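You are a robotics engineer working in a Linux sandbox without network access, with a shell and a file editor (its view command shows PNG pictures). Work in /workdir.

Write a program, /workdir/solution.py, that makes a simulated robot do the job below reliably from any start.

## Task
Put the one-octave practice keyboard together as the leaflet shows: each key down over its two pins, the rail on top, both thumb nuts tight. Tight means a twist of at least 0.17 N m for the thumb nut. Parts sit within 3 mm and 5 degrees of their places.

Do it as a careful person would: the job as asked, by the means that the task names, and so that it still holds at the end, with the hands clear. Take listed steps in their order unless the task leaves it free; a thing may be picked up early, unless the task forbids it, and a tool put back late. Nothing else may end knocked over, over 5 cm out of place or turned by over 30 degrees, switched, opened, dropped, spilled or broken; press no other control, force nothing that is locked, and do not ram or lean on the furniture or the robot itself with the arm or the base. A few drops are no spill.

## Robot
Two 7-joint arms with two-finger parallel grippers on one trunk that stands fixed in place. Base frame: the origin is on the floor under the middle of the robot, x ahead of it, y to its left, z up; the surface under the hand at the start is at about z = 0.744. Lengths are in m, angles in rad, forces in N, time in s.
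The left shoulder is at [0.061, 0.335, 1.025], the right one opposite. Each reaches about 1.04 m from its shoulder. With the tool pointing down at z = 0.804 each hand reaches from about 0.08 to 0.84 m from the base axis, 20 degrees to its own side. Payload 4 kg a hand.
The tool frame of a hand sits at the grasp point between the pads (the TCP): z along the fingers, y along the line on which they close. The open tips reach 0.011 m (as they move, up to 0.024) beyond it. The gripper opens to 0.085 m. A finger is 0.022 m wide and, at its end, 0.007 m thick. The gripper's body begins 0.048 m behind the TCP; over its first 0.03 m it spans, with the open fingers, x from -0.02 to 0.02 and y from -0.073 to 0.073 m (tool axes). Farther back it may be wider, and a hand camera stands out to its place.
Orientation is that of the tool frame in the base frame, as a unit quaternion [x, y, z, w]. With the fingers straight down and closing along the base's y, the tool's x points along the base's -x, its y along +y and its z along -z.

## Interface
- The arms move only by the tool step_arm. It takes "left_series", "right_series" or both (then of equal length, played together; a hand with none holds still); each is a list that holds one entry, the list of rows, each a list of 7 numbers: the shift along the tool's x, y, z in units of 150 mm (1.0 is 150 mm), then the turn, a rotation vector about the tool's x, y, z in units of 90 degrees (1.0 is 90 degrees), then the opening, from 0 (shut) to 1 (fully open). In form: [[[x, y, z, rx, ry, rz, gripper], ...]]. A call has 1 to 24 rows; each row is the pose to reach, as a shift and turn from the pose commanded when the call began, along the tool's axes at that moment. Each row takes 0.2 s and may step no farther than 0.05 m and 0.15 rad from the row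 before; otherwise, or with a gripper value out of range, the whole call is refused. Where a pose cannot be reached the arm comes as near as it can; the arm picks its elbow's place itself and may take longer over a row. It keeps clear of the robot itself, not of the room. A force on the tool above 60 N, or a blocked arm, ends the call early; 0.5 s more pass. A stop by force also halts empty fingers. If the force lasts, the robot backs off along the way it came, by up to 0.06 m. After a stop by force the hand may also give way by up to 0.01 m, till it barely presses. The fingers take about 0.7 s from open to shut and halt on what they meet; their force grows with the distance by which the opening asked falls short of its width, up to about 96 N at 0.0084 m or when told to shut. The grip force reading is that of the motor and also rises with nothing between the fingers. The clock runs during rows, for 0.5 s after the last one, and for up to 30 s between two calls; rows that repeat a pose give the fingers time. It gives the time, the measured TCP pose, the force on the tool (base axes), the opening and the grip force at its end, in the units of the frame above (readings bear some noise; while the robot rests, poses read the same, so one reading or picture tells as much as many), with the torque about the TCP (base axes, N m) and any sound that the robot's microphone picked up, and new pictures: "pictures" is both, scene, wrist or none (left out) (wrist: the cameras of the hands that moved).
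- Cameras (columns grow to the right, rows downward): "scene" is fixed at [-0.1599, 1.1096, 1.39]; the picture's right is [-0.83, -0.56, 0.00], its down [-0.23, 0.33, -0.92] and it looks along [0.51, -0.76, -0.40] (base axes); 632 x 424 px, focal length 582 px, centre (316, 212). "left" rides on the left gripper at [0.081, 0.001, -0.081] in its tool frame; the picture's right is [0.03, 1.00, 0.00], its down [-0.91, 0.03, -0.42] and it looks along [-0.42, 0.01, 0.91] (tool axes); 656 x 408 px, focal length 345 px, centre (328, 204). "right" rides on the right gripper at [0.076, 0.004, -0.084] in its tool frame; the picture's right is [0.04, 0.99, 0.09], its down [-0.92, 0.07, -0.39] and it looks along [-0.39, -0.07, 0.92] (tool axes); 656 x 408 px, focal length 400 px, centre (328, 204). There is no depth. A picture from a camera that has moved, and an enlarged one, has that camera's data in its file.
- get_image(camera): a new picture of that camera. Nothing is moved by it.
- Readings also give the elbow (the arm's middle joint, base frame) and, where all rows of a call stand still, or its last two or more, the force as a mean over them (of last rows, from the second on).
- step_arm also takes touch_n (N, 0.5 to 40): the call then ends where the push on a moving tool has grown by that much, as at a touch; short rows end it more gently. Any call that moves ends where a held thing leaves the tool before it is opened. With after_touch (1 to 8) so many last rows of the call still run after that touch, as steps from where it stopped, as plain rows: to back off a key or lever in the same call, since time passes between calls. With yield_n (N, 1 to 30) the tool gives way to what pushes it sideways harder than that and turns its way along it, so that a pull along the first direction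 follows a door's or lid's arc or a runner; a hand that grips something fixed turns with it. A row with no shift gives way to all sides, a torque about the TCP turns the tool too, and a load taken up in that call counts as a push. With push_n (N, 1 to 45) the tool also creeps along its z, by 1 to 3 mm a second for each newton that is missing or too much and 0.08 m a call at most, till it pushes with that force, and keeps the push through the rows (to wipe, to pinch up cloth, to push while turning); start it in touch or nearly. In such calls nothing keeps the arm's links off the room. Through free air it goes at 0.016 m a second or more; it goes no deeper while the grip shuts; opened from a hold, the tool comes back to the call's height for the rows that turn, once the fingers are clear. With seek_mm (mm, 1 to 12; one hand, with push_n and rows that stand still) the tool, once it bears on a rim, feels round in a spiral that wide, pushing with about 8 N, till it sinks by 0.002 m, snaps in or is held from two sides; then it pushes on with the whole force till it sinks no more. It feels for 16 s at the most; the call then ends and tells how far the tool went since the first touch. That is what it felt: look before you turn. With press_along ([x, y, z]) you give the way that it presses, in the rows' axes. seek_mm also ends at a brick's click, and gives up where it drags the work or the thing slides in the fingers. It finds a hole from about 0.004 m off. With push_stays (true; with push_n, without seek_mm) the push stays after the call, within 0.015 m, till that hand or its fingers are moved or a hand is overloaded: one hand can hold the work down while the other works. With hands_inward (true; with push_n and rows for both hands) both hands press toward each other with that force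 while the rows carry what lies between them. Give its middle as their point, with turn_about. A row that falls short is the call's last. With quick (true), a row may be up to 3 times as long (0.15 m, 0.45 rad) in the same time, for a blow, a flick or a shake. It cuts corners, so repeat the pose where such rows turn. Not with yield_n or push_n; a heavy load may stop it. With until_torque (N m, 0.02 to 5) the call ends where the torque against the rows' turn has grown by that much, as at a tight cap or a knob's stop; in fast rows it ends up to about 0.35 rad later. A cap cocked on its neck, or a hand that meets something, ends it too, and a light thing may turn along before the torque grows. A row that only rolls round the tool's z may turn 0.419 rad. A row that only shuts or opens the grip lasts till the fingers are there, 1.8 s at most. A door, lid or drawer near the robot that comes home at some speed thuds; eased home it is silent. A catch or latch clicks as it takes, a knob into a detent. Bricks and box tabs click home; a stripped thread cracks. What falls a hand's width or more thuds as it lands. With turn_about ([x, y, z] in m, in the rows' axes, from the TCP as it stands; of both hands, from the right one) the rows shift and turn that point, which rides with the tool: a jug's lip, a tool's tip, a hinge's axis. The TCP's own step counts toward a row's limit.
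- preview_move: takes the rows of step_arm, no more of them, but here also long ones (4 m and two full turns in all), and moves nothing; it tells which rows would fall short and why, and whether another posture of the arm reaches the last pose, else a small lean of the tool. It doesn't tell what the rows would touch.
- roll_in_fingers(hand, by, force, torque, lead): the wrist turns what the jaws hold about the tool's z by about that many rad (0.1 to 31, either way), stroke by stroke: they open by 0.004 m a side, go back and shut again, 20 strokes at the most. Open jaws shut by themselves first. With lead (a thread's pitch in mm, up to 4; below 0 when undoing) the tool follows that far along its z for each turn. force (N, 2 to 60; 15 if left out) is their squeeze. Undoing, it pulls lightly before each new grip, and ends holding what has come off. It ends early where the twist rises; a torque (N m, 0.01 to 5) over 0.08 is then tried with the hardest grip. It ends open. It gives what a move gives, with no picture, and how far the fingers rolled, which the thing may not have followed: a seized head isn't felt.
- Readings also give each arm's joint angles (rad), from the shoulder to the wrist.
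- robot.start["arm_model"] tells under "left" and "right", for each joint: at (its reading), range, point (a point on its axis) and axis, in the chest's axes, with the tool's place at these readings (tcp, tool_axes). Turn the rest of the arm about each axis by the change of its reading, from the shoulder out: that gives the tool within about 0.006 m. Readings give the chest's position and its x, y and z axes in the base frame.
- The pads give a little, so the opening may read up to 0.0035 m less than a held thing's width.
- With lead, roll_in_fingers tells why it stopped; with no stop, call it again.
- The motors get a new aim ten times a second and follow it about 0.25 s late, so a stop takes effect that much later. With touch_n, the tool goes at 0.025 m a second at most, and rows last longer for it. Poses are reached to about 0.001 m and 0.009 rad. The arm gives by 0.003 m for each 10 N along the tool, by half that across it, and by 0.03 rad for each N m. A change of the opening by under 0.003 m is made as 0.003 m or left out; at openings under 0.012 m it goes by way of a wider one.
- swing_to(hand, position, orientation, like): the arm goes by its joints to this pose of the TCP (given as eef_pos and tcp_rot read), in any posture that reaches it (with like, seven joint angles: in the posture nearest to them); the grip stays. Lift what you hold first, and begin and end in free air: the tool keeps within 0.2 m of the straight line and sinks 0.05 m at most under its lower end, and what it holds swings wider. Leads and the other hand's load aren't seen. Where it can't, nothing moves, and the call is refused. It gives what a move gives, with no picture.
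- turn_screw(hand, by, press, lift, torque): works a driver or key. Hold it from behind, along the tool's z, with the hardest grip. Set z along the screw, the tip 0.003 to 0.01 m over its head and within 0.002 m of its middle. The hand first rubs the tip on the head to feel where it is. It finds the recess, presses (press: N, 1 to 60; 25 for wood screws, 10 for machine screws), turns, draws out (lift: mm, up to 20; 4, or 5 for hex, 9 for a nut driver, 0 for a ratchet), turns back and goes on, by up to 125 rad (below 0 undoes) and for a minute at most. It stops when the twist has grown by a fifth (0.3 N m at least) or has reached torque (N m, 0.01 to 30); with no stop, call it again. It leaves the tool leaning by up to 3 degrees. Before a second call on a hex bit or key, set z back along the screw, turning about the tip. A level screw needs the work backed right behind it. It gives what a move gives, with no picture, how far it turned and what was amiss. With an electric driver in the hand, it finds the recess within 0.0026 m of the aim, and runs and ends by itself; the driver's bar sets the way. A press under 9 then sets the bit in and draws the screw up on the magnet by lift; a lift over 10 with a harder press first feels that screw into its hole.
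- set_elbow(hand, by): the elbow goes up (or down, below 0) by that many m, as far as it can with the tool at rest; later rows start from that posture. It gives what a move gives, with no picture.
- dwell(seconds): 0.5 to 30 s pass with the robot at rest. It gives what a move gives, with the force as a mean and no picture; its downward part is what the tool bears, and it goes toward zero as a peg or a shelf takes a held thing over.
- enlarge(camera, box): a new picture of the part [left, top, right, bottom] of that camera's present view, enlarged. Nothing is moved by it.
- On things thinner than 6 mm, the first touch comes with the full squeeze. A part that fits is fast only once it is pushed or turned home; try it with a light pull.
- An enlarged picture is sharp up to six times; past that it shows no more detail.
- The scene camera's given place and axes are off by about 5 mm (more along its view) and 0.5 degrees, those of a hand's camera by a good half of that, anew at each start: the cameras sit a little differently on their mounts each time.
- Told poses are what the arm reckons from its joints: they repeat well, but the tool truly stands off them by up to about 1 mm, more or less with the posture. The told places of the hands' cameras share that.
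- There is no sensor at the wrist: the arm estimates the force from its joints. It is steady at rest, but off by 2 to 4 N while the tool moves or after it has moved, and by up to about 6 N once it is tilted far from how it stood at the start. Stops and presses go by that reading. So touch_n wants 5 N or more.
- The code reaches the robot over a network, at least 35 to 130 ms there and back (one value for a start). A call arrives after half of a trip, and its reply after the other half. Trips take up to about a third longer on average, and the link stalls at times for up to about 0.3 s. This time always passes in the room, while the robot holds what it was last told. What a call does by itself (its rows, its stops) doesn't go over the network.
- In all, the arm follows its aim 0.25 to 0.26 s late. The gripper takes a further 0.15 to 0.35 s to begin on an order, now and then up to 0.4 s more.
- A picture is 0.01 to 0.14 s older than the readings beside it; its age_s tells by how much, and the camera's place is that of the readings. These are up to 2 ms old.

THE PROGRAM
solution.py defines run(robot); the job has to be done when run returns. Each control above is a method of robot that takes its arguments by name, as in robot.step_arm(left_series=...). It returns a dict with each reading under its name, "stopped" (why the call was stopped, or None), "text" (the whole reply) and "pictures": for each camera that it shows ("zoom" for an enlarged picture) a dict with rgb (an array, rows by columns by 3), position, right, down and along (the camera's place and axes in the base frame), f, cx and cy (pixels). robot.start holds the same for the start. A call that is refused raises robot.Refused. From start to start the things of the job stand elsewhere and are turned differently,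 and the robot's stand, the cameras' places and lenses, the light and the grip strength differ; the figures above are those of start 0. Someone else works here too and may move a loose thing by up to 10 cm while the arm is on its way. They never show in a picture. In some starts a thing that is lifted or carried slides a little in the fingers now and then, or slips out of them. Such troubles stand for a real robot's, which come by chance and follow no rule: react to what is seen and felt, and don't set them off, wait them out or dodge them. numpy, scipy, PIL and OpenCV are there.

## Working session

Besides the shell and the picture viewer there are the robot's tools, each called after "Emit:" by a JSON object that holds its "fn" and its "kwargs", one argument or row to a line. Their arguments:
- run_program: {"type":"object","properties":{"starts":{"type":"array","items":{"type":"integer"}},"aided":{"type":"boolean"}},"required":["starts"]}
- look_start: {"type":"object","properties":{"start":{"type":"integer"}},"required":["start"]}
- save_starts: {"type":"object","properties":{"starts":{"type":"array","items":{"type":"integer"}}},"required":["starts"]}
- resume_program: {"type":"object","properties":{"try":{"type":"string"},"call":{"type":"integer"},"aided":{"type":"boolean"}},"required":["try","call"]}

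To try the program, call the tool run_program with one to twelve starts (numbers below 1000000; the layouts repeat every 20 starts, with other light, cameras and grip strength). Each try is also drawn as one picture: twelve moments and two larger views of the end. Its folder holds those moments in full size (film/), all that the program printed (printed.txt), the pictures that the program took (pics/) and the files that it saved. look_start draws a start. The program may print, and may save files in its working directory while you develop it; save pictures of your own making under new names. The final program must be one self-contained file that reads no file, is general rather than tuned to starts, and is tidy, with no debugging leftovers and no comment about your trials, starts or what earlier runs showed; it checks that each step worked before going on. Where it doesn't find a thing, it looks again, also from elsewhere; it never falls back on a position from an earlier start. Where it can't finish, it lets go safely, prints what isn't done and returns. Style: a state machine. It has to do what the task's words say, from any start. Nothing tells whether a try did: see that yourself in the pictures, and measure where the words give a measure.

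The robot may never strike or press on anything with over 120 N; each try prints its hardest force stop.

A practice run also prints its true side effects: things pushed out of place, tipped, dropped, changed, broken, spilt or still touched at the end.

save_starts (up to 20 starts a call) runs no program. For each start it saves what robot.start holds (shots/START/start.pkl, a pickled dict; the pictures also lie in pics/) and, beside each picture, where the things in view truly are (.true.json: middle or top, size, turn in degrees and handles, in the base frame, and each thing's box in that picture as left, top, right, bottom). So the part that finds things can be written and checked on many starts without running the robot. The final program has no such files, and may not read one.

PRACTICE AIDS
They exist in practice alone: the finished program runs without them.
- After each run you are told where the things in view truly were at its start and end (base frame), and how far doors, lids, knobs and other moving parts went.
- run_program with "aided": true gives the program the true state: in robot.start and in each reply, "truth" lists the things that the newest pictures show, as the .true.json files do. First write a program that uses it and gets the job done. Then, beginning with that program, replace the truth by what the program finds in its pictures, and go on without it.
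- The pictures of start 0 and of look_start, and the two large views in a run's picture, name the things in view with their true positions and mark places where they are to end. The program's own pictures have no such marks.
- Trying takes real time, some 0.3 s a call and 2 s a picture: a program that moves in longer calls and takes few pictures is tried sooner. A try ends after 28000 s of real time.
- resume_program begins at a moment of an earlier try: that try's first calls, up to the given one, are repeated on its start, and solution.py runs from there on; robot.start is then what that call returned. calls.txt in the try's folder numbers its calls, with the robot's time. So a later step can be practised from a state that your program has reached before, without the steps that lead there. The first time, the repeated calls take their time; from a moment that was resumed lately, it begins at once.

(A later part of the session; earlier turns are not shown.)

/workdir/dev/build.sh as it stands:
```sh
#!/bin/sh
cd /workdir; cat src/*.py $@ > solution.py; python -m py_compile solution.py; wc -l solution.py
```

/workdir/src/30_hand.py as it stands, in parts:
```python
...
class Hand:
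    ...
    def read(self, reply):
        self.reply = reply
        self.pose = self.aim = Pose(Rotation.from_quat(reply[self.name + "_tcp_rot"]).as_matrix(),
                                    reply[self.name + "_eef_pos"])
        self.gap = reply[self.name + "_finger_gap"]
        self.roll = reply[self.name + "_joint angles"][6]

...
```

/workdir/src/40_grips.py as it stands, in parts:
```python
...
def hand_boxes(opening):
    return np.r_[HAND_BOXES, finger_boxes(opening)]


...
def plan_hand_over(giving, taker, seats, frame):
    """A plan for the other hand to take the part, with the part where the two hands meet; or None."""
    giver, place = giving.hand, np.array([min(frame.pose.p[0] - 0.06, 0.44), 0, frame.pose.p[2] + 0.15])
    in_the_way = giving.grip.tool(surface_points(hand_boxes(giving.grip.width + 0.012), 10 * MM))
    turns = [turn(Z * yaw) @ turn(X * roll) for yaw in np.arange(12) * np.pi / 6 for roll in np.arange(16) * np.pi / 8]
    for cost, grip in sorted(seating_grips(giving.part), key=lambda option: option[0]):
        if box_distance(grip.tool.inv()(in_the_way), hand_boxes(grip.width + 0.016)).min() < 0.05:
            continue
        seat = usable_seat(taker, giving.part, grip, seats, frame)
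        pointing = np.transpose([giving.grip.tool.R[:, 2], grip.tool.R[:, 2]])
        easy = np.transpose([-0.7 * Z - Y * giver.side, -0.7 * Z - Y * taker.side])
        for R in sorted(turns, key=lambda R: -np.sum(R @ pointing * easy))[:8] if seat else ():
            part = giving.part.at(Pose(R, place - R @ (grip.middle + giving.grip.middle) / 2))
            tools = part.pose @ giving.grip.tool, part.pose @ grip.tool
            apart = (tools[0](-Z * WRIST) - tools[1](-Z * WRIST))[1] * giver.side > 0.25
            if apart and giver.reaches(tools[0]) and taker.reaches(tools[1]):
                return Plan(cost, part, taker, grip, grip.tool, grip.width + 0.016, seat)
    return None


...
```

```bash
cd /workdir && cat src/50_job.py
```

```text
# ----------------------------------------------------------------------------------------- the job

Step = namedtuple("Step", "title name seats guide_top")
State = Enum("State", "CALIBRATE SURVEY CHOOSE TAKE HAND_OVER SET_DOWN SEAT CHECK PRESS TIGHTEN INSPECT RECOVER END")
ROUGH_TABLE = 0.744
CARRY_HEIGHT = 0.092
NUT_TORQUE = 0.4
NUT_PITCH = 1.0
SETBACKS_PER_STEP = 8


def leaflet(scale):
    """The steps in the leaflet's order. A step's seats are equal poses of its part on the frame."""
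    def seats(x, y, z, yaws=(0,)):
        return [Pose(turn(Z * yaw), mm(x, y, z) * scale) for yaw in yaws]

    steps = []
    for note, seat in WHITE_SEATS.items():
        steps.append(Step(f"key {note}", note, seats(0, PIN_Y[seat], BED), PIN_TOP))
        if note not in "CF":
            steps.append(Step(f"black key left of {note}", "black", seats(0, PIN_Y[seat - 1], BED), PIN_TOP))
    steps.append(Step("rail", "rail", seats(STUD_X, 0, CHEEK_TOP, (-np.pi / 2, np.pi / 2)), STUD_TOP))
    for side, y in (("right", -STUD_Y), ("left", STUD_Y)):
        steps.append(Step(f"{side} thumb nut", "nut", seats(STUD_X, y, THREAD_TOP, np.arange(12) * np.pi / 6), STUD_TOP))
    return steps


def misfit(part, seat):
    """How far the part's ends are off a seat (in the base frame): along it, across it and upward."""
    ends = np.outer(part.shape.boxes[0, :, 0] * part.scale, X)
    offsets = (seat.inv() @ part.pose)(ends) - ends
    if part.name == "nut":
        offsets[:, :2] = offsets.mean(0)[:2]
    return np.abs(offsets).max(0)


class Assembly:
    """The state machine. Each state is a method that does one thing and returns the next state."""

    def __init__(self, robot):
        self.robot = robot
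        self.hands = [Hand(robot, "left"), Hand(robot, "right")]
        self.frame = self.level = None
        self.steps = leaflet(1.0)
        self.done, self.setbacks = 0, 0
        self.loose = []
        self.plan = self.next_plan = self.rest = self.last_seen = None

    def run(self):
        state = State.CALIBRATE
        while state is not State.END:
            state = self.advance(state)

    def advance(self, state):
        try:
            return getattr(self, state.name.lower())()
        except (Setback, self.robot.Refused) as setback:
            print(f"{self.step.title}, {state.name}: {setback}")
            if isinstance(setback, Slip):
                self.last_seen = self.plan.hand.pose.p
            self.setbacks += 1
            return State.RECOVER if self.setbacks <= SETBACKS_PER_STEP + 2 else State.END

    @property
    def step(self):
        return self.steps[min(self.done, len(self.steps) - 1)]

    def other(self, hand):
        return self.hands[hand is self.hands[0]]

    # Moving about and looking

    def raised(self, tool, load):
        """The pose lifted so far that the fingers and the load (points in the tool frame) pass over everything."""
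        lowest = tool(np.r_[load, [[0, 0, 0.032]]])[:, 2].min()
        return tool.shifted(Z * max(0, self.frame.pose.p[2] + CARRY_HEIGHT - lowest))

    def travel(self, hand, goal, load=np.zeros((0, 3))):
        """Goes up and over to the goal, or to above it if it is low. The way keeps in front of the leaflet."""
        start, end = self.raised(hand.aim, load), self.raised(goal, load)
        sweeps = len(load) > 0 and start.R[:, 0] @ end.R[:, 0] < 0.7
        detour = []
        for pose in (start, end):
            x, _, z = self.frame.pose.inv()(pose.p)
            too_far = x + 0.04 if sweeps else x - 0.05
            if too_far > 0.02 and z < 0.27:
                detour.append(pose.shifted(-self.frame.pose.R[:, 0] * too_far))
        hand.go(start, stride=0.015)
        hand.go(*detour, end)

    def park(self, hand):
        if np.linalg.norm(hand.pose.p - hand.home.p) > 0.02:
            self.travel(hand, hand.home)

    def look(self, hand, target, distance=0.37, yaw=0.0, pitch=-0.3):
        """A view of the target, with the camera at that yaw from the frame's; none if it is out of reach."""
        pose = hand.viewpoint(target, distance, heading(self.frame.pose.R[:, 0]) + yaw, pitch)
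        if pose is None:
            return []
        self.park(self.other(hand))
        self.travel(hand, hand.aim)
        hand.opening = WIDEST
        self.travel(hand, pose)
        return [hand.snap()]

    def track_frame(self, views, others=()):
        """Measures the frame's place anew, and tells whether the views show it."""
        for spread in (0, 3, 15, 15, 40, 40, 40, 60, 60, 60):
            frame = self.frame
            if spread:
                frame, _ = search(frame, views, (spread, spread, 0, 0, 0, 4 * spread), others, rounds=10)
            guess = Pose(turn(Z * heading(frame.pose.R[:, 0])), [*frame.pose.p[:2], self.level])
            frame = fit(frame, views, (2, 1.5, 1, 0.7, 0.5), (3, 3, 1, 1.5, 1.5, 20), others, guess)
            if support(frame, views, others) > 0.6:
                self.frame = frame
                return True
        return False

    def in_seat(self, part, step):
        limits = mm(2.5, 2.5, 7.5) if step.name == "nut" else mm(2.5, 1.7, 2.0)
        return any((misfit(part, self.frame.pose @ seat) < limits).all() for seat in step.seats)

    def missing(self):
        return Counter(step.name for step in self.steps[self.done:]) - Counter(part.name for part in self.loose)

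    def scan(self, place):
        """Looks at a place from three sides and renews what is known to lie there; gives doubtful sightings."""
        x, y, _ = self.frame.pose.inv()(place) / MM
        hand = self.hands[int(place[1] < 0.03)]
        views = sum((self.look(hand, self.frame.point(x + dx, y + dy * hand.side, 25))
                     for dx, dy in ((-45, -88), (70, 0), (-45, 88))), [])
        if not views:
            return []
        if abs(y) < 250:
            self.track_frame(views, self.loose)
        known, self.loose = self.loose, []
        for part in known:
            in_sight = max(view.shows(part.skin[::25], [self.frame]).mean() for view in views) > 0.7
            refitted = fit(part, views, (1, 1, 1), (1, 1, 1, 10, 10, 10), [self.frame])
            if not in_sight or quality(refitted, views, [self.frame]) > 0.55:
                self.loose.append(part)
        hints = []
        for names in (list(STICKER_HUE), ["black"], ["rail"], ["nut"]):
            wanted = sum(self.missing()[name] for name in names)
            if wanted:
                sure, doubtful = find_parts("D" if "D" in names else names[0], self.frame, views, self.loose, wanted + 1)
                for part in sure:
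                    namesakes = [thing for thing in self.loose if thing.name == part.name]
                    if not self.missing()[part.name] and namesakes:
                        self.loose.remove(min(namesakes, key=lambda thing: np.linalg.norm(thing.pose.p - part.pose.p)))
                    self.loose.append(part)
                hints += doubtful[:1]
        return hints

    # States

    def calibrate(self):
        """Finds the frame, and views it from all round with each hand to calibrate the cameras."""
        for hand in self.hands:
            hand.camera.error = Pose()
            hand.go(Pose(hand.aim.R, [*hand.aim.p[:2], hand.home.p[2]]), hand.home)
        hand = self.hands[0]
        for x, y in ((0.5, 0.07), (0.62, 0.1), (0.4, 0.1), (0.5, 0.28), (0.45, -0.12)):
            hand.go(hand.viewpoint(np.array([x, y, ROUGH_TABLE + 0.025]), 0.42, 0))
            view = hand.snap()
            self.frame = find_frame(view, ROUGH_TABLE)
            if support(self.frame, [view]) > 0.6:
                break
        else:
            raise Setback("the frame is not in sight")
        views, sightings = [view], [self.frame]
        for hand in self.hands:
            middle = self.frame.point(-20, 0, 25)
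            away = heading(middle - hand.shoulder) - heading(self.frame.pose.R[:, 0])
            for distance, yaw, pitch in ((0.32, -2 * hand.side, 0.35), (0.27, 0, -0.2), (0.32, 2 * hand.side, 0.35)):
                for view in self.look(hand, middle, distance, away + yaw, pitch):
                    seen = max((sight_frame(self.frame, view) for _ in range(2)), key=lambda seen: support(seen, [view]))
                    if support(seen, [view]) > 0.55:
                        views.append(view)
                        sightings.append(seen)
        self.frame = calibrate(views, sightings)
        if len(views) < 6 or min(support(self.frame, [view]) for view in views) < 0.5:
            raise Setback("the views of the frame do not agree")
        self.level, self.steps = self.frame.pose.p[2], leaflet(self.frame.scale)
        return State.SURVEY

    def survey(self):
        """Looks round, first where the part was last, then ever farther off, until all parts are known."""
        places = [self.frame.point(x, y, 0) for x, y in (
            (-20, 200), (-20, 430), (-20, -200), (-20, -430), (-20, 0), (220, -400), (220, 400),
            (0, -640), (0, 640), (-170, -300), (-170, 300), (-170, 0), (130, 0), (240, -620), (240, 620))]
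        if self.last_seen is not None:
            places.insert(0, self.last_seen)
        hints, followed = [], 0
        for count in itertools.count():
            hints = [part for part in hints if self.missing()[part.name]]
            if not self.missing() or not places:
                break
            if hints and followed < 4 and (count >= 4 or self.last_seen is not None):
                places.insert(0, hints.pop(0).skin.mean(0))
                followed += 1
            hints += self.scan(places.pop(0))
        self.last_seen = None
        return State.CHOOSE

    def choose(self):
        """Decides which part to take for this step, with which hand and how."""
        step, variety = self.step, 0.5 * max(0, self.setbacks - 1)
        parts = [part for part in self.loose if part.name == step.name]
        if not parts:
            self.setbacks += 3
            raise Setback("the part is not to be found")
        for part in parts:
            if self.in_seat(part, step):
                self.loose.remove(part)
                return self.seated()
        on_frame = [part for part in parts if box_distance(
            self.frame.pose.inv()(part.skin) * [1, 1, 0], self.frame.shape.boxes[:1]).min() <= 0]
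        choices = [(part, [thing for thing in self.loose if thing is not part]) for part in on_frame or parts]
        plans = [plan_direct(part, step.seats, self.hands, self.frame, others, variety) for part, others in choices]
        self.next_plan = self.rest = None
        if any(plans):
            self.plan = min(filter(None, plans), key=lambda plan: plan.cost - 40 * plan.part.pose.p[2])
            return State.TAKE
        for part, others in choices:
            grips = nut_grips(part, np.arange(-20, 21) * 0.15) if part.name == "nut" else bar_grips(part, range(4), -0.062)
            for plan in itertools.islice(ways_to_take(part, grips, self.hands, [self.frame] + others, variety), 150):
                if part.name == "nut":
                    self.rest = plan_tip_over(plan, self.frame, others)
                else:
                    self.next_plan = plan_hand_over(plan, self.other(plan.hand), step.seats, self.frame)
                if self.rest or self.next_plan:
                    self.plan = plan
                    return State.TAKE
        self.loose.remove(parts[0])
        self.last_seen = parts[0].pose.p
        raise Setback("there is no way to grip the part")

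    def close_in(self, plan, others):
        """From a little way off, looks whether the part is where expected, then moves in and grips it."""
        hand, part = plan.hand, plan.part
        view = hand.snap()
        tilt = 1 if part.name == "nut" else 20
        near, _ = search(part, [view], (1.5, 1.5, 1, 0, 0, 5), others, rounds=3)
        part = max((fit(start, [view], (2, 2, 1.5, 1, 1, 0.7), (2, 2, 1, tilt, tilt, 20), others, part.pose)
                    for start in (part, near)), key=lambda part: support(part, [view], others))
        if support(part, [view], others) < 0.6:
            raise Setback("the part is no longer where it was")
        tool = part.pose @ plan.taking
        hand.feel(tool @ Pose(p=-Z * 0.022))
        if hand.feel(tool) > 0.0035:
            raise Setback("the fingers met something on their way to the part")
        if not hand.squeeze(plan.grip.width):
            hand.set_fingers(plan.opening)
            raise Setback("the fingers did not close on the part")

    def take(self):
        plan, hand = self.plan, self.plan.hand
        self.park(self.other(hand))
        self.loose.remove(plan.part)
        self.last_seen = plan.part.pose.p
        hover = plan.part.pose @ plan.taking @ Pose(p=-Z * 0.04)
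        hand.opening = plan.opening
        self.travel(hand, hover)
        hand.feel(hover)
        self.close_in(plan, [self.frame] + self.loose)
        self.travel(hand, hand.aim, self.load())
        return State.HAND_OVER if self.next_plan else State.SET_DOWN if self.rest else State.SEAT

    def load(self):
        return self.plan.part.at(self.plan.grip.tool.inv()).skin

    def hand_over(self):
        """Passes the part to the other hand, which takes it by its top."""
        giving, taking = self.plan, self.next_plan
        self.travel(giving.hand, taking.part.pose @ giving.grip.tool, self.load())
        self.measure_grip(giving.hand.snap())
        taking = taking._replace(part=taking.part.at(giving.hand.pose @ self.plan.grip.tool.inv()))
        hover = taking.part.pose @ taking.taking @ Pose(p=-Z * 0.04)
        taking.hand.opening = taking.opening
        self.travel(taking.hand, hover @ Pose(p=-Z * 0.12))
        try:
            taking.hand.go(hover, stride=0.015)
            self.close_in(taking, [])
        except Setback:
            taking.hand.move(hover @ Pose(p=-Z * 0.12), stride=0.015)
            raise
        self.plan, self.next_plan = taking, None
        giving.hand.set_fingers(giving.grip.width + 0.016)
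        giving.hand.go(giving.hand.aim @ Pose(p=-Z * 0.14), stride=0.015)
        self.park(giving.hand)
        return State.SEAT

    def set_down(self):
        """Lowers the part until it touches, at its place of rest if it has one, and lets go."""
        hand, grip = self.plan.hand, self.plan.grip
        rest, self.rest = self.rest, None
        if rest is not None:
            self.travel(hand, rest @ grip.tool, self.load())
        hand.feel(hand.aim.shifted(Z * (self.level - 0.003 - hand.aim(self.load())[:, 2].min())), force=6)
        hand.set_fingers(grip.width + 0.008)
        self.last_seen = hand.pose.p
        hand.go(hand.aim @ Pose(p=-Z * 0.03), stride=0.01)
        return State.RECOVER

    def measure_grip(self, view):
        """Measures how the part lies in the fingers, where it may have slid, and gives it."""
        expected = self.plan.part.at(view.tool @ self.plan.grip.tool.inv())
        jaws = np.abs(self.plan.grip.tool.R[:, 1])
        fits = []
        for slide in (0, 2, 5, 5, 10, 10):
            part = expected
            if slide:
                part, _ = search(part, [view], np.r_[slide * (1.05 - jaws), slide * 25 * (jaws + 0.05)], rounds=7)
            part = fit(part, [view], (1.5, 1.5, 1, 1, 0.7, 0.5), (2, 2, 2, 15, 15, 15))
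            fits.append((support(part, [view]) - 0.02 * (slide > 0), part))
            value, part = max(fits, key=lambda entry: entry[0])
            if value > 0.78 and slide:
                break
        if value < 0.55:
            raise Setback("the part does not show in the fingers")
        self.plan = self.plan._replace(grip=self.plan.grip._replace(tool=part.pose.inv() @ view.tool))
        return part

    def seated_tool(self):
        return self.frame.pose @ self.plan.seat @ self.plan.grip.tool

    def seat(self):
        """Lines the part up above its pins or studs, lowers it over them and lets go."""
        hand, step = self.plan.hand, self.step
        rise = step.guide_top * MM * self.frame.scale - self.plan.seat.p[2]
        self.travel(hand, self.seated_tool(), self.load())
        for attempt in range(10):
            view = hand.snap()
            part = self.measure_grip(view)
            if not self.track_frame([view], [part]):
                raise Setback("the frame is not where it was")
            above = self.seated_tool().shifted(Z * (rise + 0.005))
            if np.linalg.norm(above.p - hand.aim.p) > 0.002:
                hand.go(Pose(above.R, [*above.p[:2], max(above.p[2], hand.aim.p[2])]))
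                if hand.feel(above) > 0.003:
                    raise Setback("something is in the way above the frame")
                continue
            hand.go(above)
            if self.lower(rise):
                hand.set_fingers(self.plan.grip.width + 0.005)
                self.last_seen = hand.pose.p
                hand.go(hand.aim.shifted(Z * 0.06), stride=0.012)
                return State.CHECK
            hand.go(Pose(hand.aim.R, [*hand.aim.p[:2], above.p[2]]), stride=0.01)
        raise Setback("the part does not go down")

    def lower(self, rise):
        """Lowers the part as far as the fingers can go, and tells whether it went there."""
        hand, tool = self.plan.hand, self.seated_tool()
        up = release_height(tool, self.plan.grip.width, self.frame)
        if up is None:
            raise Setback("the fingers have no room at the seat")
        left = hand.feel(tool.shifted(Z * up), force=6 if self.step.name == "nut" else 9)
        if self.step.name in ("nut", "rail") and left > 0.002:
            down = (hand.aim.R.T @ -Z).tolist()
            hand.play([hand.aim] * 3, push_n=8, seek_mm=2.5, press_along=down)
            left = hand.pose.p[2] - tool.p[2] - up
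        return left < 0.003

    def measure_seated(self, step, views, frame):
        """The part of that step as the views show it on its pins or studs, and the fit's support."""
        part = Part(step.name, frame.pose @ step.seats[0], frame.scale)
        lifted, _ = search(part, views, (0.5, 0.3, 6, 0, 0 if step.name == "nut" else 30, 0), [frame], rounds=5)
        fits = [fit(start, views, (1.5, 1, 1, 0.7), (1, 0.7, 3, 10, 10, 5), [frame]) for start in (part, lifted)]
        return max(((part, support(part, views, [frame]) - 0.03 * k) for k, part in enumerate(fits)), key=lambda e: e[1])

    def check(self):
        """Looks whether the part sits in its place."""
        view = self.plan.hand.snap()
        self.track_frame([view], [Part(self.step.name, self.frame.pose @ self.plan.seat, self.frame.scale)])
        part, value = self.measure_seated(self.step, [view], self.frame)
        if value > 0.55 and self.in_seat(part, self.step):
            return self.seated()
        if value > 0.55 and self.setbacks < 2 and self.step.name != "nut":
            self.setbacks += 1
            return State.PRESS
        raise Setback("the part does not show in its place")

    def press(self):
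        """Presses a part that has stuck on its pins down with the shut fingers."""
        hand = self.plan.hand
        hand.set_fingers(0)
        hand.feel(self.seated_tool().shifted(Z * 0.005))
        hand.go(hand.aim.shifted(Z * 0.06), stride=0.012)
        hand.set_fingers(0.02)
        return State.CHECK

    def seated(self):
        return State.TIGHTEN if self.step.name == "nut" else self.step_done(self.step.seats[0])

    def step_done(self, seat):
        shape = self.frame.shape.joined(SHAPES[self.step.name], Pose(seat.R, seat.p / self.frame.scale))
        self.frame = Part("frame", self.frame.pose, self.frame.scale, shape)
        self.done, self.setbacks, self.last_seen = self.done + 1, 0, None
        return State.INSPECT if self.done == len(self.steps) else State.CHOOSE

    def tighten(self):
        """Takes the nut on its stud from straight above and turns it until the twist holds."""
        frame, stud = self.frame, self.step.seats[0]
        hand = min(self.hands, key=lambda hand: np.linalg.norm(frame.pose(stud.p) - hand.shoulder))
        width = 2 * NUT_RADIUS * MM * frame.scale
        grip = Pose(facing_down(0), Z * ((COLLAR + 2) * MM * frame.scale + fingertip(width)))
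        home = Pose(p=[*stud.p[:2], (CHEEK_TOP + RAIL_TOP) * MM * frame.scale])
        self.park(self.other(hand))
        self.last_seen = frame.pose(stud.p)
        hand.opening = width + 0.011
        self.travel(hand, frame.pose @ stud @ grip)
        view = hand.snap()
        self.track_frame([view], [Part("nut", frame.pose @ stud, frame.scale)])
        nut, _ = self.measure_seated(self.step, [view], self.frame)
        height = np.clip(nut.pose.p[2] - self.frame.pose.p[2], home.p[2], stud.p[2])
        tool = self.frame.pose @ Pose(p=[*stud.p[:2], height]) @ grip
        hand.go(tool.shifted(Z * 0.02))
        if hand.feel(tool) > 0.003:
            raise Setback("the fingers met something on their way to the nut")
        for _ in range(8):
            hand.read(self.robot.roll_in_fingers(hand=hand.name, by=14, force=20, torque=NUT_TORQUE, lead=NUT_PITCH))
            still_up = hand.pose.p[2] - (self.frame.pose @ home @ grip).p[2]
            twisted = "rose to the torque" in (hand.reply["stopped"] or "")
            if still_up < -0.004 or hand.gap < width or twisted and hand.reply["fingers rolled"] < 0.3:
                break
        hand.set_fingers(width + 0.011)
        hand.go(hand.aim.shifted(Z * 0.04), stride=0.012)
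        view = hand.snap()
        self.track_frame([view], [Part("nut", self.frame.pose @ home, frame.scale)])
        nut, value = self.measure_seated(self.step._replace(seats=[home]), [view], self.frame)
        if not twisted or value < 0.5 or misfit(nut, self.frame.pose @ home).max() > 0.002:
            raise Setback("the nut is not tight on the rail")
        return self.step_done(home)

    def inspect(self):
        for hand in self.hands:
            self.park(hand)
        return State.END

    def recover(self):
        """After a setback: sets down what is held, draws the hands back and starts the step afresh."""
        if self.level is None:
            return State.CALIBRATE if self.setbacks < 4 else State.END
        for hand in self.hands:
            if not hand.gripping and hand.pose.p[2] < self.level + 0.1:
                hand.move(hand.aim @ Pose(p=-Z * 0.03), stride=0.01)
        if self.plan and self.plan.hand.gripping:
            self.park(self.other(self.plan.hand))
            origin = self.plan.part
            lay_low = origin.skin[:, 2].min() < self.level + 0.02
            self.rest = origin.pose if lay_low and self.plan.hand.reaches(origin.pose @ self.plan.grip.tool) else None
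            return State.SET_DOWN
        return State.SURVEY if self.setbacks <= SETBACKS_PER_STEP else State.INSPECT
```

```bash
cd /workdir && python - <<'E'
import re
s=open('src/40_grips.py').read()
s=s.replace("hand_boxes(grip.width + 0.016)).min() < 0.05:","hand_boxes(grip.width + 0.016)).min() < 0.025:")
open('src/40_grips.py','w').write(s)
E
cat dev/t_plan.py dev/lib.py dev/show.py; dev/build.sh dev/debug.py
```

```text
exec(open('dev/lib.py').read())
exec(open('dev/debug.py').read())
import types
def one(s):
    V,cams,T,f=calibrated(s);txt='%d:'%s;L=[];t=time.time()
    for name,hand,most in(('D','left',7),('black','right',5),('rail','right',1),('nut','right',2)):
        W=[v for v in V if v.hand==hand and v.tag in('survey','extra','find')]
        L+=find_parts(name,f,W,L,most)[0]
    txt+=' find %.0fs'%(time.time()-t);t=time.time()
    a=Assembly(types.SimpleNamespace(start=load(s)['start']));a.frame=f;a.steps=leaflet(f.scale);a.loose=L;a.level=f.pose.p[2]
    for i in range(15):
        try:
            a.choose();p=a.plan;a.loose.remove(p.part)
            if a.next_plan or p.cost>1.3: txt+='\n     '+a.step.title+TXT[-1][20:]
            elif p.cost>.3: txt+=' %s/%s %.1f'%(p.part.name,p.hand.name[0],p.cost)
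        except Setback as e: txt+='\n     FAIL %s %s'%(a.step.title,e)
        a.step_done(a.step.seats[0])
    return txt+' plan %.0fs'%(time.time()-t)
from multiprocessing import Pool
with Pool(2) as p:
    for t in p.imap(one,[int(a) for a in sys.argv[1:]] or STARTS):print(t,flush=True)
import glob,sys,os,pickle,time
os.environ.setdefault('OPENBLAS_NUM_THREADS','1')
sys.path.insert(0,'/workdir/dev')
for _f in sorted(glob.glob('/workdir/src/*.py')): exec(compile(open(_f).read(),_f,'exec'))
from data import *
from mont import mont
np.set_printoptions(precision=2,suppress=True,linewidth=170)
def setup(s):
    d=load(s);st=d['start'];cams={}
    for n in('left','right'):
        cams[n]=Camera(Pose(Rotation.from_quat(st[n+'_tcp_rot']).as_matrix(),st[n+'_eef_pos']).inv()@told_pose(st['pictures'][n]))
    V=[]
    for v in d['views']:
        w=View(v['pic'],cams[v['hand']],v['gap']);w.tag=v['tag'];w.hand=v['hand'];w.rgb=v['pic']['rgb'];V.append(w)
    T=[]
    for t in d['truth']:
        if not any(u['name']==t['name'] and np.linalg.norm(np.subtract(u['centre'],t['centre']))<.006 for u in T):T.append(t)
    return V,cams,T
def true_frame(T):
    t=[t for t in T if t['name']=='keyboard frame'][0];R=turn(Z*np.radians(t['yaw']+90));k=t['size'][1]/.280
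    return Part('frame',Pose(R,np.array([*t['centre'][:2],t['foot_top_z'][0]])+R@mm(20.7,0,0)*k),k)
def draw(view,parts,k=2,mask=False,box=None):
    im=cv2.resize(view.rgb,None,fx=k,fy=k,interpolation=cv2.INTER_CUBIC)
    if mask:
        c,_=cv2.findContours(cv2.resize(view.free,None,fx=k,fy=k),cv2.RETR_LIST,cv2.CHAIN_APPROX_SIMPLE);cv2.drawContours(im,c,-1,(255,0,0),1)
    for i,p in enumerate(parts):
        col=[(0,255,0),(255,0,255),(0,255,255),(255,0,0)][i%4]
        for u in view.project(visible_edges(p,view,parts)[0])[0]: cv2.circle(im,tuple(int(x) for x in ((u+.5)*k-.5)*16),int(8+4*k),col,-1,cv2.LINE_AA,4)
        u=view.project(p.pose.p)[0]*k
        if abs(u).max()<5000:cv2.putText(im,p.name,(int(u[0])+12,int(u[1])),0,.45,col,1)
    if box is not None: im=np.ascontiguousarray(im[int(box[1]*k):int(box[3]*k),int(box[0]*k):int(box[2]*k)])
    return im
def calibrated(s):
    V,cams,T=setup(s);c=pickle.load(open('/workdir/dev/cal.pkl','rb'))[s]
    for n in cams: cams[n].error=Pose(*c[1][n])
    for v in V: v.place()
    return V,cams,T,Part('frame',Pose(*c[0][:2]),c[0][2])
def true_part(t,k,name=None):
    off={'white key':17,'black key':-5.5,'key rail':0,'thumb nut':0}[t['name']]
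    nm={'white key':'D','black key':'black','key rail':'rail','thumb nut':'nut'}[t['name']]
    R=turn(Z*np.radians(t['yaw']+(0 if nm=='rail' else 90)))
    return Part(name or nm,Pose(R,np.array(t['centre'])-Z*t['size'][2]/2+R@mm(off,0,0)*k),k)
def runlog(path):
    d=pickle.load(open('/workdir/runs/'+path+'/out.pkl','rb'));cams={}
    for n,(m,e) in d['cams'].items(): cams[n]=Camera(Pose(*m));cams[n].error=Pose(*e)
    V=[]
    for e in d['log']:
        if e['pic']['rgb'].ndim<3: e['pic']['rgb']=cv2.imdecode(e['pic']['rgb'],1)
        v=View(e['pic'],cams[e['hand']],e['gap']);v.tag=e['tag'];v.hand=e['hand'];v.rgb=e['pic']['rgb'];v.truth=e.get('truth')
        v.parts=[Part(n,Pose(R,p),k) for n,R,p,k in e['parts']];V.append(v)
    return V
exec(open('/workdir/dev/lib.py').read())
V=runlog(sys.argv[1])
if len(sys.argv)==2: print([(i,v.tag) for i,v in enumerate(V)])
else:
    I=[int(a) for a in sys.argv[4:]];k=float(sys.argv[3])
    mont([draw(V[i],V[i].parts,k) for i in I],'/workdir/pics/a.png',int(sys.argv[2]),labels=['%d %s'%(i,V[i].tag) for i in I])
1480 solution.py
```

Emit:
{"fn": "run_program", "kwargs": {
  "starts": [11]
}}

```text
start 11: the program ran to its end; ended at 1621 s after 725 calls; force stops 0; side effects: none; picture: runs/014_start11/film.png
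truly, at the start (base frame, m): keyboard frame middle [0.413, 0.108, 0.769], turned -87.0 degrees; white key middle [0.404, 0.487, 0.761], turned 96.0 degrees; white key middle [0.398, 0.35, 0.761], turned 93.0 degrees; white key middle [0.391, 0.526, 0.761], turned 96.0 degrees; white key middle [0.394, 0.314, 0.761], turned -87.0 degrees; white key middle [0.386, 0.426, 0.761], turned -86.0 degrees; white key middle [0.414, 0.388, 0.761], turned 96.0 degrees; white key middle [0.407, 0.255, 0.761], turned 91.0 degrees; black key middle [0.432, -0.073, 0.762], turned -87.0 degrees; black key middle [0.424, -0.116, 0.762], turned 93.0 degrees; black key middle [0.42, -0.16, 0.762], turned -90.0 degrees; black key middle [0.448, -0.191, 0.762], turned 92.0 degrees; black key middle [0.444, -0.233, 0.762], turned -93.0 degrees; key rail middle [0.412, -0.284, 0.757], turned 2.0 degrees; thumb nut middle [0.439, -0.434, 0.74], turned -56.0 degrees; thumb nut middle [0.528, -0.321, 0.747], turned 50.0 degrees
truly, at the end (base frame, m): keyboard frame middle [0.413, 0.108, 0.769], turned -87.0 degrees; white key middle [0.413, 0.178, 0.771], turned -87.0 degrees; white key middle [0.414, 0.154, 0.771], turned -87.0 degrees; white key middle [0.416, 0.132, 0.771], turned -87.0 degrees; white key middle [0.416, 0.109, 0.771], turned -88.0 degrees; white key middle [0.417, 0.085, 0.771], turned -87.0 degrees; white key middle [0.419, 0.062, 0.771], turned -87.0 degrees; white key middle [0.42, 0.039, 0.771], turned -87.0 degrees; black key middle [0.437, 0.17, 0.772], turned -88.0 degrees; black key middle [0.438, 0.142, 0.772], turned -87.0 degrees; black key middle [0.44, 0.101, 0.772], turned -87.0 degrees; black key middle [0.443, 0.048, 0.772], turned -87.0 degrees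; black key middle [0.442, 0.075, 0.772], turned -87.0 degrees; key rail middle [0.415, -0.281, 0.757], turned 3.0 degrees; thumb nut middle [0.439, -0.434, 0.74], turned -56.0 degrees; thumb nut middle [0.528, -0.321, 0.747], turned 50.0 degrees
key B, SEAT: it found no way there; nothing moved
key B, SEAT: it found no way there; nothing moved
key B, SEAT: it found no way there; nothing moved
key B, SEAT: it found no way there; nothing moved
key B, SEAT: it found no way there; nothing moved
key B, SEAT: it found no way there; nothing moved
key B, SEAT: it found no way there; nothing moved
rail, TAKE: the part is no longer where it was
rail, SEAT: it found no way there; nothing moved
rail, SEAT: it found no way there; nothing moved
rail, SEAT: it found no way there; nothing moved
rail, SEAT: it found no way there; nothing moved
rail, SEAT: it found no way there; nothing moved
rail, SEAT: it found no way there; nothing moved
rail, SEAT: it found no way there; nothing moved
rail, SEAT: it found no way there; nothing moved
DONE 12 pics 125 real 2133 cpu 385
```

```bash
cd /workdir && wc runs/014_start11/log.txt && cut -c1-230 runs/014_start11/log.txt | head -150
```

```text
  386  4605 26060 runs/014_start11/log.txt
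   0    0.0 CALIBRATE key C
  23   67.1 SURVEY key C
  30   81.8     frame pic 9 True [ 0.05  0.39 -0.49 -0.31  1.19  0.34] 0.85
  30   81.8     scan pic 9 [0.4  0.31 0.73] new G(403 430 747 h4 t0 q0.88) F(411 321 747 h4 t0 q0.87) B(391 261 747 h-179 t0 q0.83) D(381 351 747 h-177 t0 q0.84) C(388 482 747 h-174 t0 q0.87) A(397 389 747 h-174 t0 q0.89) E(373 53
  36  118.8     scan pic 12 [0.39 0.55 0.73] new rail(403 328 740 h-177 t78 q0.73) gone rail(437 330 754 h-177 t84 q0.75) hints black(204 495 777 h94 t157 q0.38) rail(385 234 823 h-177 t86 q0.59) nut(579 709 749 h-115 t4 q0.60)
  43  135.6     frame pic 15 True [-0.34 -1.45  0.74 -0.32  0.48 -0.86] 0.82
  43  135.6     scan pic 15 [ 0.42 -0.1   0.73] new black(431 -115 747 h-177 t0 q0.85) black(454 -191 746 h-178 t0 q0.89) black(439 -232 747 h-3 t0 q0.92) black(427 -73 748 h3 t0 q0.83) black(415 -160 747 h-0 t0 q0.85) rail(456 -1
  43  135.6 CHOOSE key C
  43  135.6     plan C(388 482 747 h-174 t0 q0.87) left cost 0.00 x 35 rot [0. 0. 0.] slant 0.00 open 23.3  
  43  135.6 TAKE key C
  51  161.9     squeeze pic 16 12.3 0.012 76.9 [0.0, -1.4, 0.3]
  53  164.7 SEAT key C
  58  174.3     grip pic 17 [ 0.13  0.31  0.03 -2.19 11.07  0.8 ] 0.91
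  58  174.3     frame pic 17 True [ 0.8   1.06 -0.56  0.86 -1.91 -1.63] 0.89
  61  177.9     grip pic 18 [-0.03 -0.02 -0.1   0.27  2.28 -0.03] 0.90
  61  177.9     frame pic 18 True [ 0.23  0.    0.03  0.18 -0.27  0.36] 0.88
  63  180.8     lower True [-0.2   0.31  7.46 -2.8   0.   -5.75] [-0.4, -0.2, 2.9]
  65  184.1 CHECK key C
  66  184.9     frame pic 19 True [ 0.01  0.16 -0.01  0.48 -0.37 -0.44] 0.88
  66  184.9     seated pic 19 C [0.38 0.44 0.51] [-0.38  0.19  0.44] 0.84
  66  184.9 CHOOSE key D
  66  184.9     plan D(381 351 747 h-177 t0 q0.84) left cost 0.00 x 35 rot [0. 0. 0.] slant 0.00 open 23.3  
  66  184.9 TAKE key D
  73  199.7     squeeze pic 20 12.3 0.0124 63.0 [-0.9, -1.9, -0.2]
  75  202.4 SEAT key D
  79  211.2     grip pic 21 [ 0.46  0.42  0.4  -7.15  5.19  1.52] 0.90
  79  211.2     frame pic 21 True [ 0.08  0.09 -0.04 -0.33  0.96 -0.19] 0.85
  82  214.9     grip pic 22 [-0.01  0.08 -0.08 -3.18  1.93 -0.21] 0.91
  82  214.9     frame pic 22 True [ 0.15 -0.14  0.13 -0.59 -0.89 -0.19] 0.89
  84  218.1     lower True [-0.21 -0.27  0.64 -0.1   0.77 -1.47] [-1.0, 0.7, 1.5]
  86  221.7 CHECK key D
  87  222.5     frame pic 23 True [-0.26  0.04  0.05  0.48 -0.46  0.46] 0.88
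  87  222.5     seated pic 23 D [0.1 0.4 0.3] [-0.1  -0.11  0.31] 0.87
  87  222.5 CHOOSE black key left of D
  87  222.5     plan black(427 -73 748 h3 t0 q0.83) right cost 0.00 x 35 rot [0. 0. 0.] slant 0.00 open 23.3  
  87  222.5 TAKE black key left of D
  95  239.9     squeeze pic 24 12.3 0.0124 60.9 [-2.2, 0.4, 1.7]
  97  242.5 SEAT black key left of D
  99  245.9     grip pic 25 [ 0.82  0.17 -0.92 -5.07  5.78 -2.35] 0.91
  99  245.9     frame pic 25 True [-0.63 -0.65 -0.38  0.24  1.14 -1.27] 0.87
 102  249.5     grip pic 26 [ 0.07  0.14 -0.12 -6.27  2.87  0.37] 0.91
 102  249.5     frame pic 26 True [-0.05 -0.41 -0.09 -0.22  0.24  0.09] 0.89
 104  252.4     lower True [-0.28  0.29  6.7   2.47 -1.6  -5.46] [-1.1, -0.1, 3.9]
 106  255.9 CHECK black key left of D
 107  256.7     frame pic 27 True [-0.09  0.27  0.07  0.01 -0.03  0.06] 0.87
 107  256.7     seated pic 27 black [0.1  0.24 0.45] [-0.1   0.26  0.43] 0.79
 107  256.7 CHOOSE key E
 107  256.7     plan E(373 530 747 h-174 t0 q0.90) left cost 0.00 x 35 rot [0. 0. 0.] slant 0.00 open 23.3  
 107  256.7 TAKE key E
 116  278.0     squeeze pic 28 12.3 0.012 61.9 [-0.4, -1.0, 2.2]
 118  280.6 SEAT key E
 122  289.2     grip pic 29 [-0.09  0.42  0.16 -6.29  9.94  1.24] 0.90
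 122  289.2     frame pic 29 True [0.69 0.58 0.18 0.   1.5  0.7 ] 0.80
 125  292.8     grip pic 30 [-0.    0.09 -0.03 -4.91  0.76 -0.28] 0.90
 125  292.8     frame pic 30 True [ 0.17  0.11  0.24  0.28 -1.72  0.66] 0.86
 127  296.0     lower True [ 0.29 -0.43  0.37  2.14 -3.37  0.19] [-1.0, -0.4, 1.4]
 129  299.2 CHECK key E
 130  300.0     frame pic 31 True [ 0.02  0.22  0.01  0.05 -0.58  1.78] 0.88
 130  300.0     seated pic 31 E [0.23 0.1  0.32] [ 0.23 -0.12  0.36] 0.88
 130  300.0 CHOOSE black key left of E
 130  300.0     plan black(431 -115 747 h-177 t0 q0.85) right cost 0.00 x 35 rot [0. 0. 0.] slant 0.00 open 23.3  
 130  300.0 TAKE black key left of E
 139  319.9     squeeze pic 32 12.3 0.0124 61.4 [-1.7, 0.6, 1.4]
 141  322.6 SEAT black key left of E
 145  331.4     grip pic 33 [ 0.28  0.05 -1.21 -2.33  5.47 -2.24] 0.87
 145  331.4     frame pic 33 True [-0.8  -0.63 -0.21 -0.12  0.43 -0.97] 0.86
 148  335.1     grip pic 34 [ 0.01  0.04  0.01 -1.28  0.    0.55] 0.91
 148  335.1     frame pic 34 True [ 0.01 -0.35 -0.13 -0.82 -0.57 -0.42] 0.88
 150  338.3     lower True [ 0.06 -0.12  6.62  3.12  6.41 -1.59] [-0.9, 0.7, 2.6]
 152  341.9 CHECK black key left of E
 153  342.8     frame pic 35 True [-0.22  0.09  0.23  0.99  0.69  1.32] 0.87
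 153  342.8     seated pic 35 black [0.18 0.07 0.04] [-0.18 -0.02  0.04] 0.76
 153  342.8 CHOOSE key F
 153  342.8     plan F(411 321 747 h4 t0 q0.87) left cost 0.00 x 35 rot [0. 0. 0.] slant 0.00 open 23.3  
 153  342.8 TAKE key F
 161  360.8     squeeze pic 36 12.3 0.012 62.8 [-1.0, -0.9, 3.6]
 163  363.4 SEAT key F
 165  366.3     grip pic 37 [-0.55  0.21  0.01  2.51  6.03  0.08] 0.90
 165  366.3     frame pic 37 True [ 0.89  0.72  0.08 -0.61  0.14  0.01] 0.86
 168  369.8     grip pic 38 [ 0.01  0.08  0.05 -2.4  -1.03  0.7 ] 0.92
 168  369.8     frame pic 38 True [ 0.14  0.08  0.02 -0.7  -0.01 -0.88] 0.85
 170  372.8     lower True [-0.25 -0.18  5.28  5.79  2.03 -0.52] [-1.7, -3.2, 2.0]
 172  376.2 CHECK key F
 173  377.1     frame pic 39 True [-0.02 -0.11  0.32  0.56 -0.49  1.77] 0.84
 173  377.1     seated pic 39 F [0.22 0.17 0.54] [-0.22  0.2   0.41] 0.84
 173  377.1 CHOOSE key G
 173  377.1     plan G(403 430 747 h4 t0 q0.88) left cost 0.00 x 35 rot [0. 0. 0.] slant 0.00 open 23.3  
 173  377.1 TAKE key G
 179  388.2     squeeze pic 40 12.3 0.0124 62.7 [0.6, -0.9, 0.2]
 181  390.9 SEAT key G
 183  394.8     grip pic 41 [ 0.33  0.42 -0.6  -6.84  8.8   1.25] 0.91
 183  394.8     frame pic 41 True [-0.12 -0.31  0.15  0.16  0.19  0.09] 0.80
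 186  398.3     grip pic 42 [ 0.03  0.06  0.04 -3.1   0.14  0.04] 0.92
 186  398.3     frame pic 42 True [ 0.    0.19 -0.21 -0.41 -0.16  0.64] 0.85
 188  401.5     lower True [ 0.1  -0.12  0.44 -2.22 -3.4  -1.47] [1.1, 0.0, -0.1]
 190  405.1 CHECK key G
 191  405.9     frame pic 43 True [ 0.02  0.05 -0.15 -0.5   0.14 -0.16] 0.87
 191  405.9     seated pic 43 G [0.07 0.09 0.61] [-0.07  0.11  0.51] 0.85
 191  405.9 CHOOSE black key left of G
 191  405.9     plan black(415 -160 747 h-0 t0 q0.85) right cost 0.00 x 35 rot [0. 0. 0.] slant 0.00 open 23.3  
 191  405.9 TAKE black key left of G
 199  424.9     squeeze pic 44 12.3 0.012 62.9 [-1.4, -0.2, 1.3]
 201  427.7 SEAT black key left of G
 203  430.9     grip pic 45 [ 0.18  0.23 -1.25 -9.46  7.42 -1.24] 0.89
 203  430.9     frame pic 45 True [-0.83 -0.56 -0.54  0.73  0.4  -0.61] 0.85
 206  434.7     grip pic 46 [ 0.01  0.09  0.01 -3.96  0.21  0.42] 0.91
 206  434.7     frame pic 46 True [-0.23 -0.26  0.17  0.52  0.57  0.33] 0.87
 208  437.7     lower True [-0.5  -0.33  6.77  2.36  1.06  3.02] [-1.1, -2.2, 1.8]
 210  441.2 CHECK black key left of G
 211  442.0     frame pic 47 True [ 0.08 -0.02  0.22 -0.49 -0.08 -0.65] 0.84
 211  442.0     seated pic 47 black [0.44 0.26 0.26] [-0.44 -0.4   0.12] 0.80
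 211  442.0 CHOOSE key A
 211  442.0     plan A(397 389 747 h-174 t0 q0.89) left cost 0.00 x 35 rot [0. 0. 0.] slant 0.00 open 23.3  
 211  442.0 TAKE key A
 219  462.8     squeeze pic 48 12.3 0.012 61.0 [-0.5, -0.5, -0.7]
 221  465.4 SEAT key A
 225  474.0     grip pic 49 [-0.38  0.41  0.76 -5.39  8.08  1.22] 0.91
 225  474.0     frame pic 49 True [ 0.77  0.5   0.2  -1.7  -1.11  0.2 ] 0.82
 228  477.6     grip pic 50 [ 0.    0.07 -0.07 -3.52  1.81 -0.25] 0.91
 228  477.6     frame pic 50 True [ 0.18  0.07 -0.06 -0.02 -0.39  0.99] 0.84
 230  480.8     lower True [ 0.65 -0.32  0.46  0.24 -1.84  4.73] [0.7, -1.5, 1.3]
 232  484.8 CHECK key A
 233  485.6     frame pic 51 True [-0.05  0.11  0.07 -0.09  0.02  0.35] 0.82
 233  485.6     seated pic 51 A [0.38 0.1  0.45] [ 0.38 -0.26  0.34] 0.88
 233  485.6 CHOOSE black key left of A
 233  485.6     plan black(439 -232 747 h-3 t0 q0.92) right cost 0.00 x 35 rot [0. 0. 0.] slant 0.00 open 23.3  
 233  485.6 TAKE black key left of A
 241  503.8     squeeze pic 52 12.3 0.012 63.3 [-0.8, 0.2, 2.5]
 243  506.6 SEAT black key left of A
 246  511.1     grip pic 53 [ 0.46  0.   -1.09 -0.02  9.79 -2.1 ] 0.88
 246  511.1     frame pic 53 True [-0.8  -0.37 -0.25  2.25  1.75 -2.07] 0.79
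 249  514.9     grip pic 54 [-0.   -0.03 -0.06  0.62  1.34 -0.43] 0.88
 249  514.9     frame pic 54 True [-0.06 -0.42 -0.19 -0.99 -0.42  1.94] 0.85
 251  517.8     lower True [-0.11  0.16  6.67 -0.51 -0.69 -2.01] [-0.9, -1.3, 4.7]
 253  521.2 CHECK black key left of A
 254  522.0     frame pic 55 True [-0.43  0.13  0.1  -0.39  0.05 -0.69] 0.82
 254  522.0     seated pic 55 black [0.01 0.01 0.29] [0.01 0.03 0.14] 0.73
 254  522.0 CHOOSE key B
 254  522.0     plan B(391 261 747 h-179 t0 q0.83) left cost 0.00 x 35 rot [0. 0. 0.] slant 0.00 open 23.3  
 254  522.0 TAKE key B
 262  542.1     squeeze pic 56 12.3 0.0124 62.6 [0.1, -0.4, -0.1]
 264  544.7 SEAT key B
 267  552.2     SHORT left [0.4  0.03 0.86] [ -0.76   5.71   0.24  -1.75  -1.64 -55.85] [3.061, -1.1, 1.655, 1.819, 1.129, 1.386, -1.67]
 268  553.0     SHORT left [0.4  0.03 0.86] [  1.04   4.81   0.74  -9.7   -3.84 -41.85] [3.058, -1.098, 1.655, 1.817, 1.129, 1.375, -1.681]
 268  553.0 SETBACK
 268  553.0 RECOVER key B
 268  553.0 SET_DOWN key B
 272  564.7     step_arm stopped in row 17 (left hand): the force on the tool changed by as much as was asked; the commanded pose now l [] [[0.3546, 0.26, 0.7834]]
 274  567.9 RECOVER key B
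 275  569.3 SURVEY key B
```

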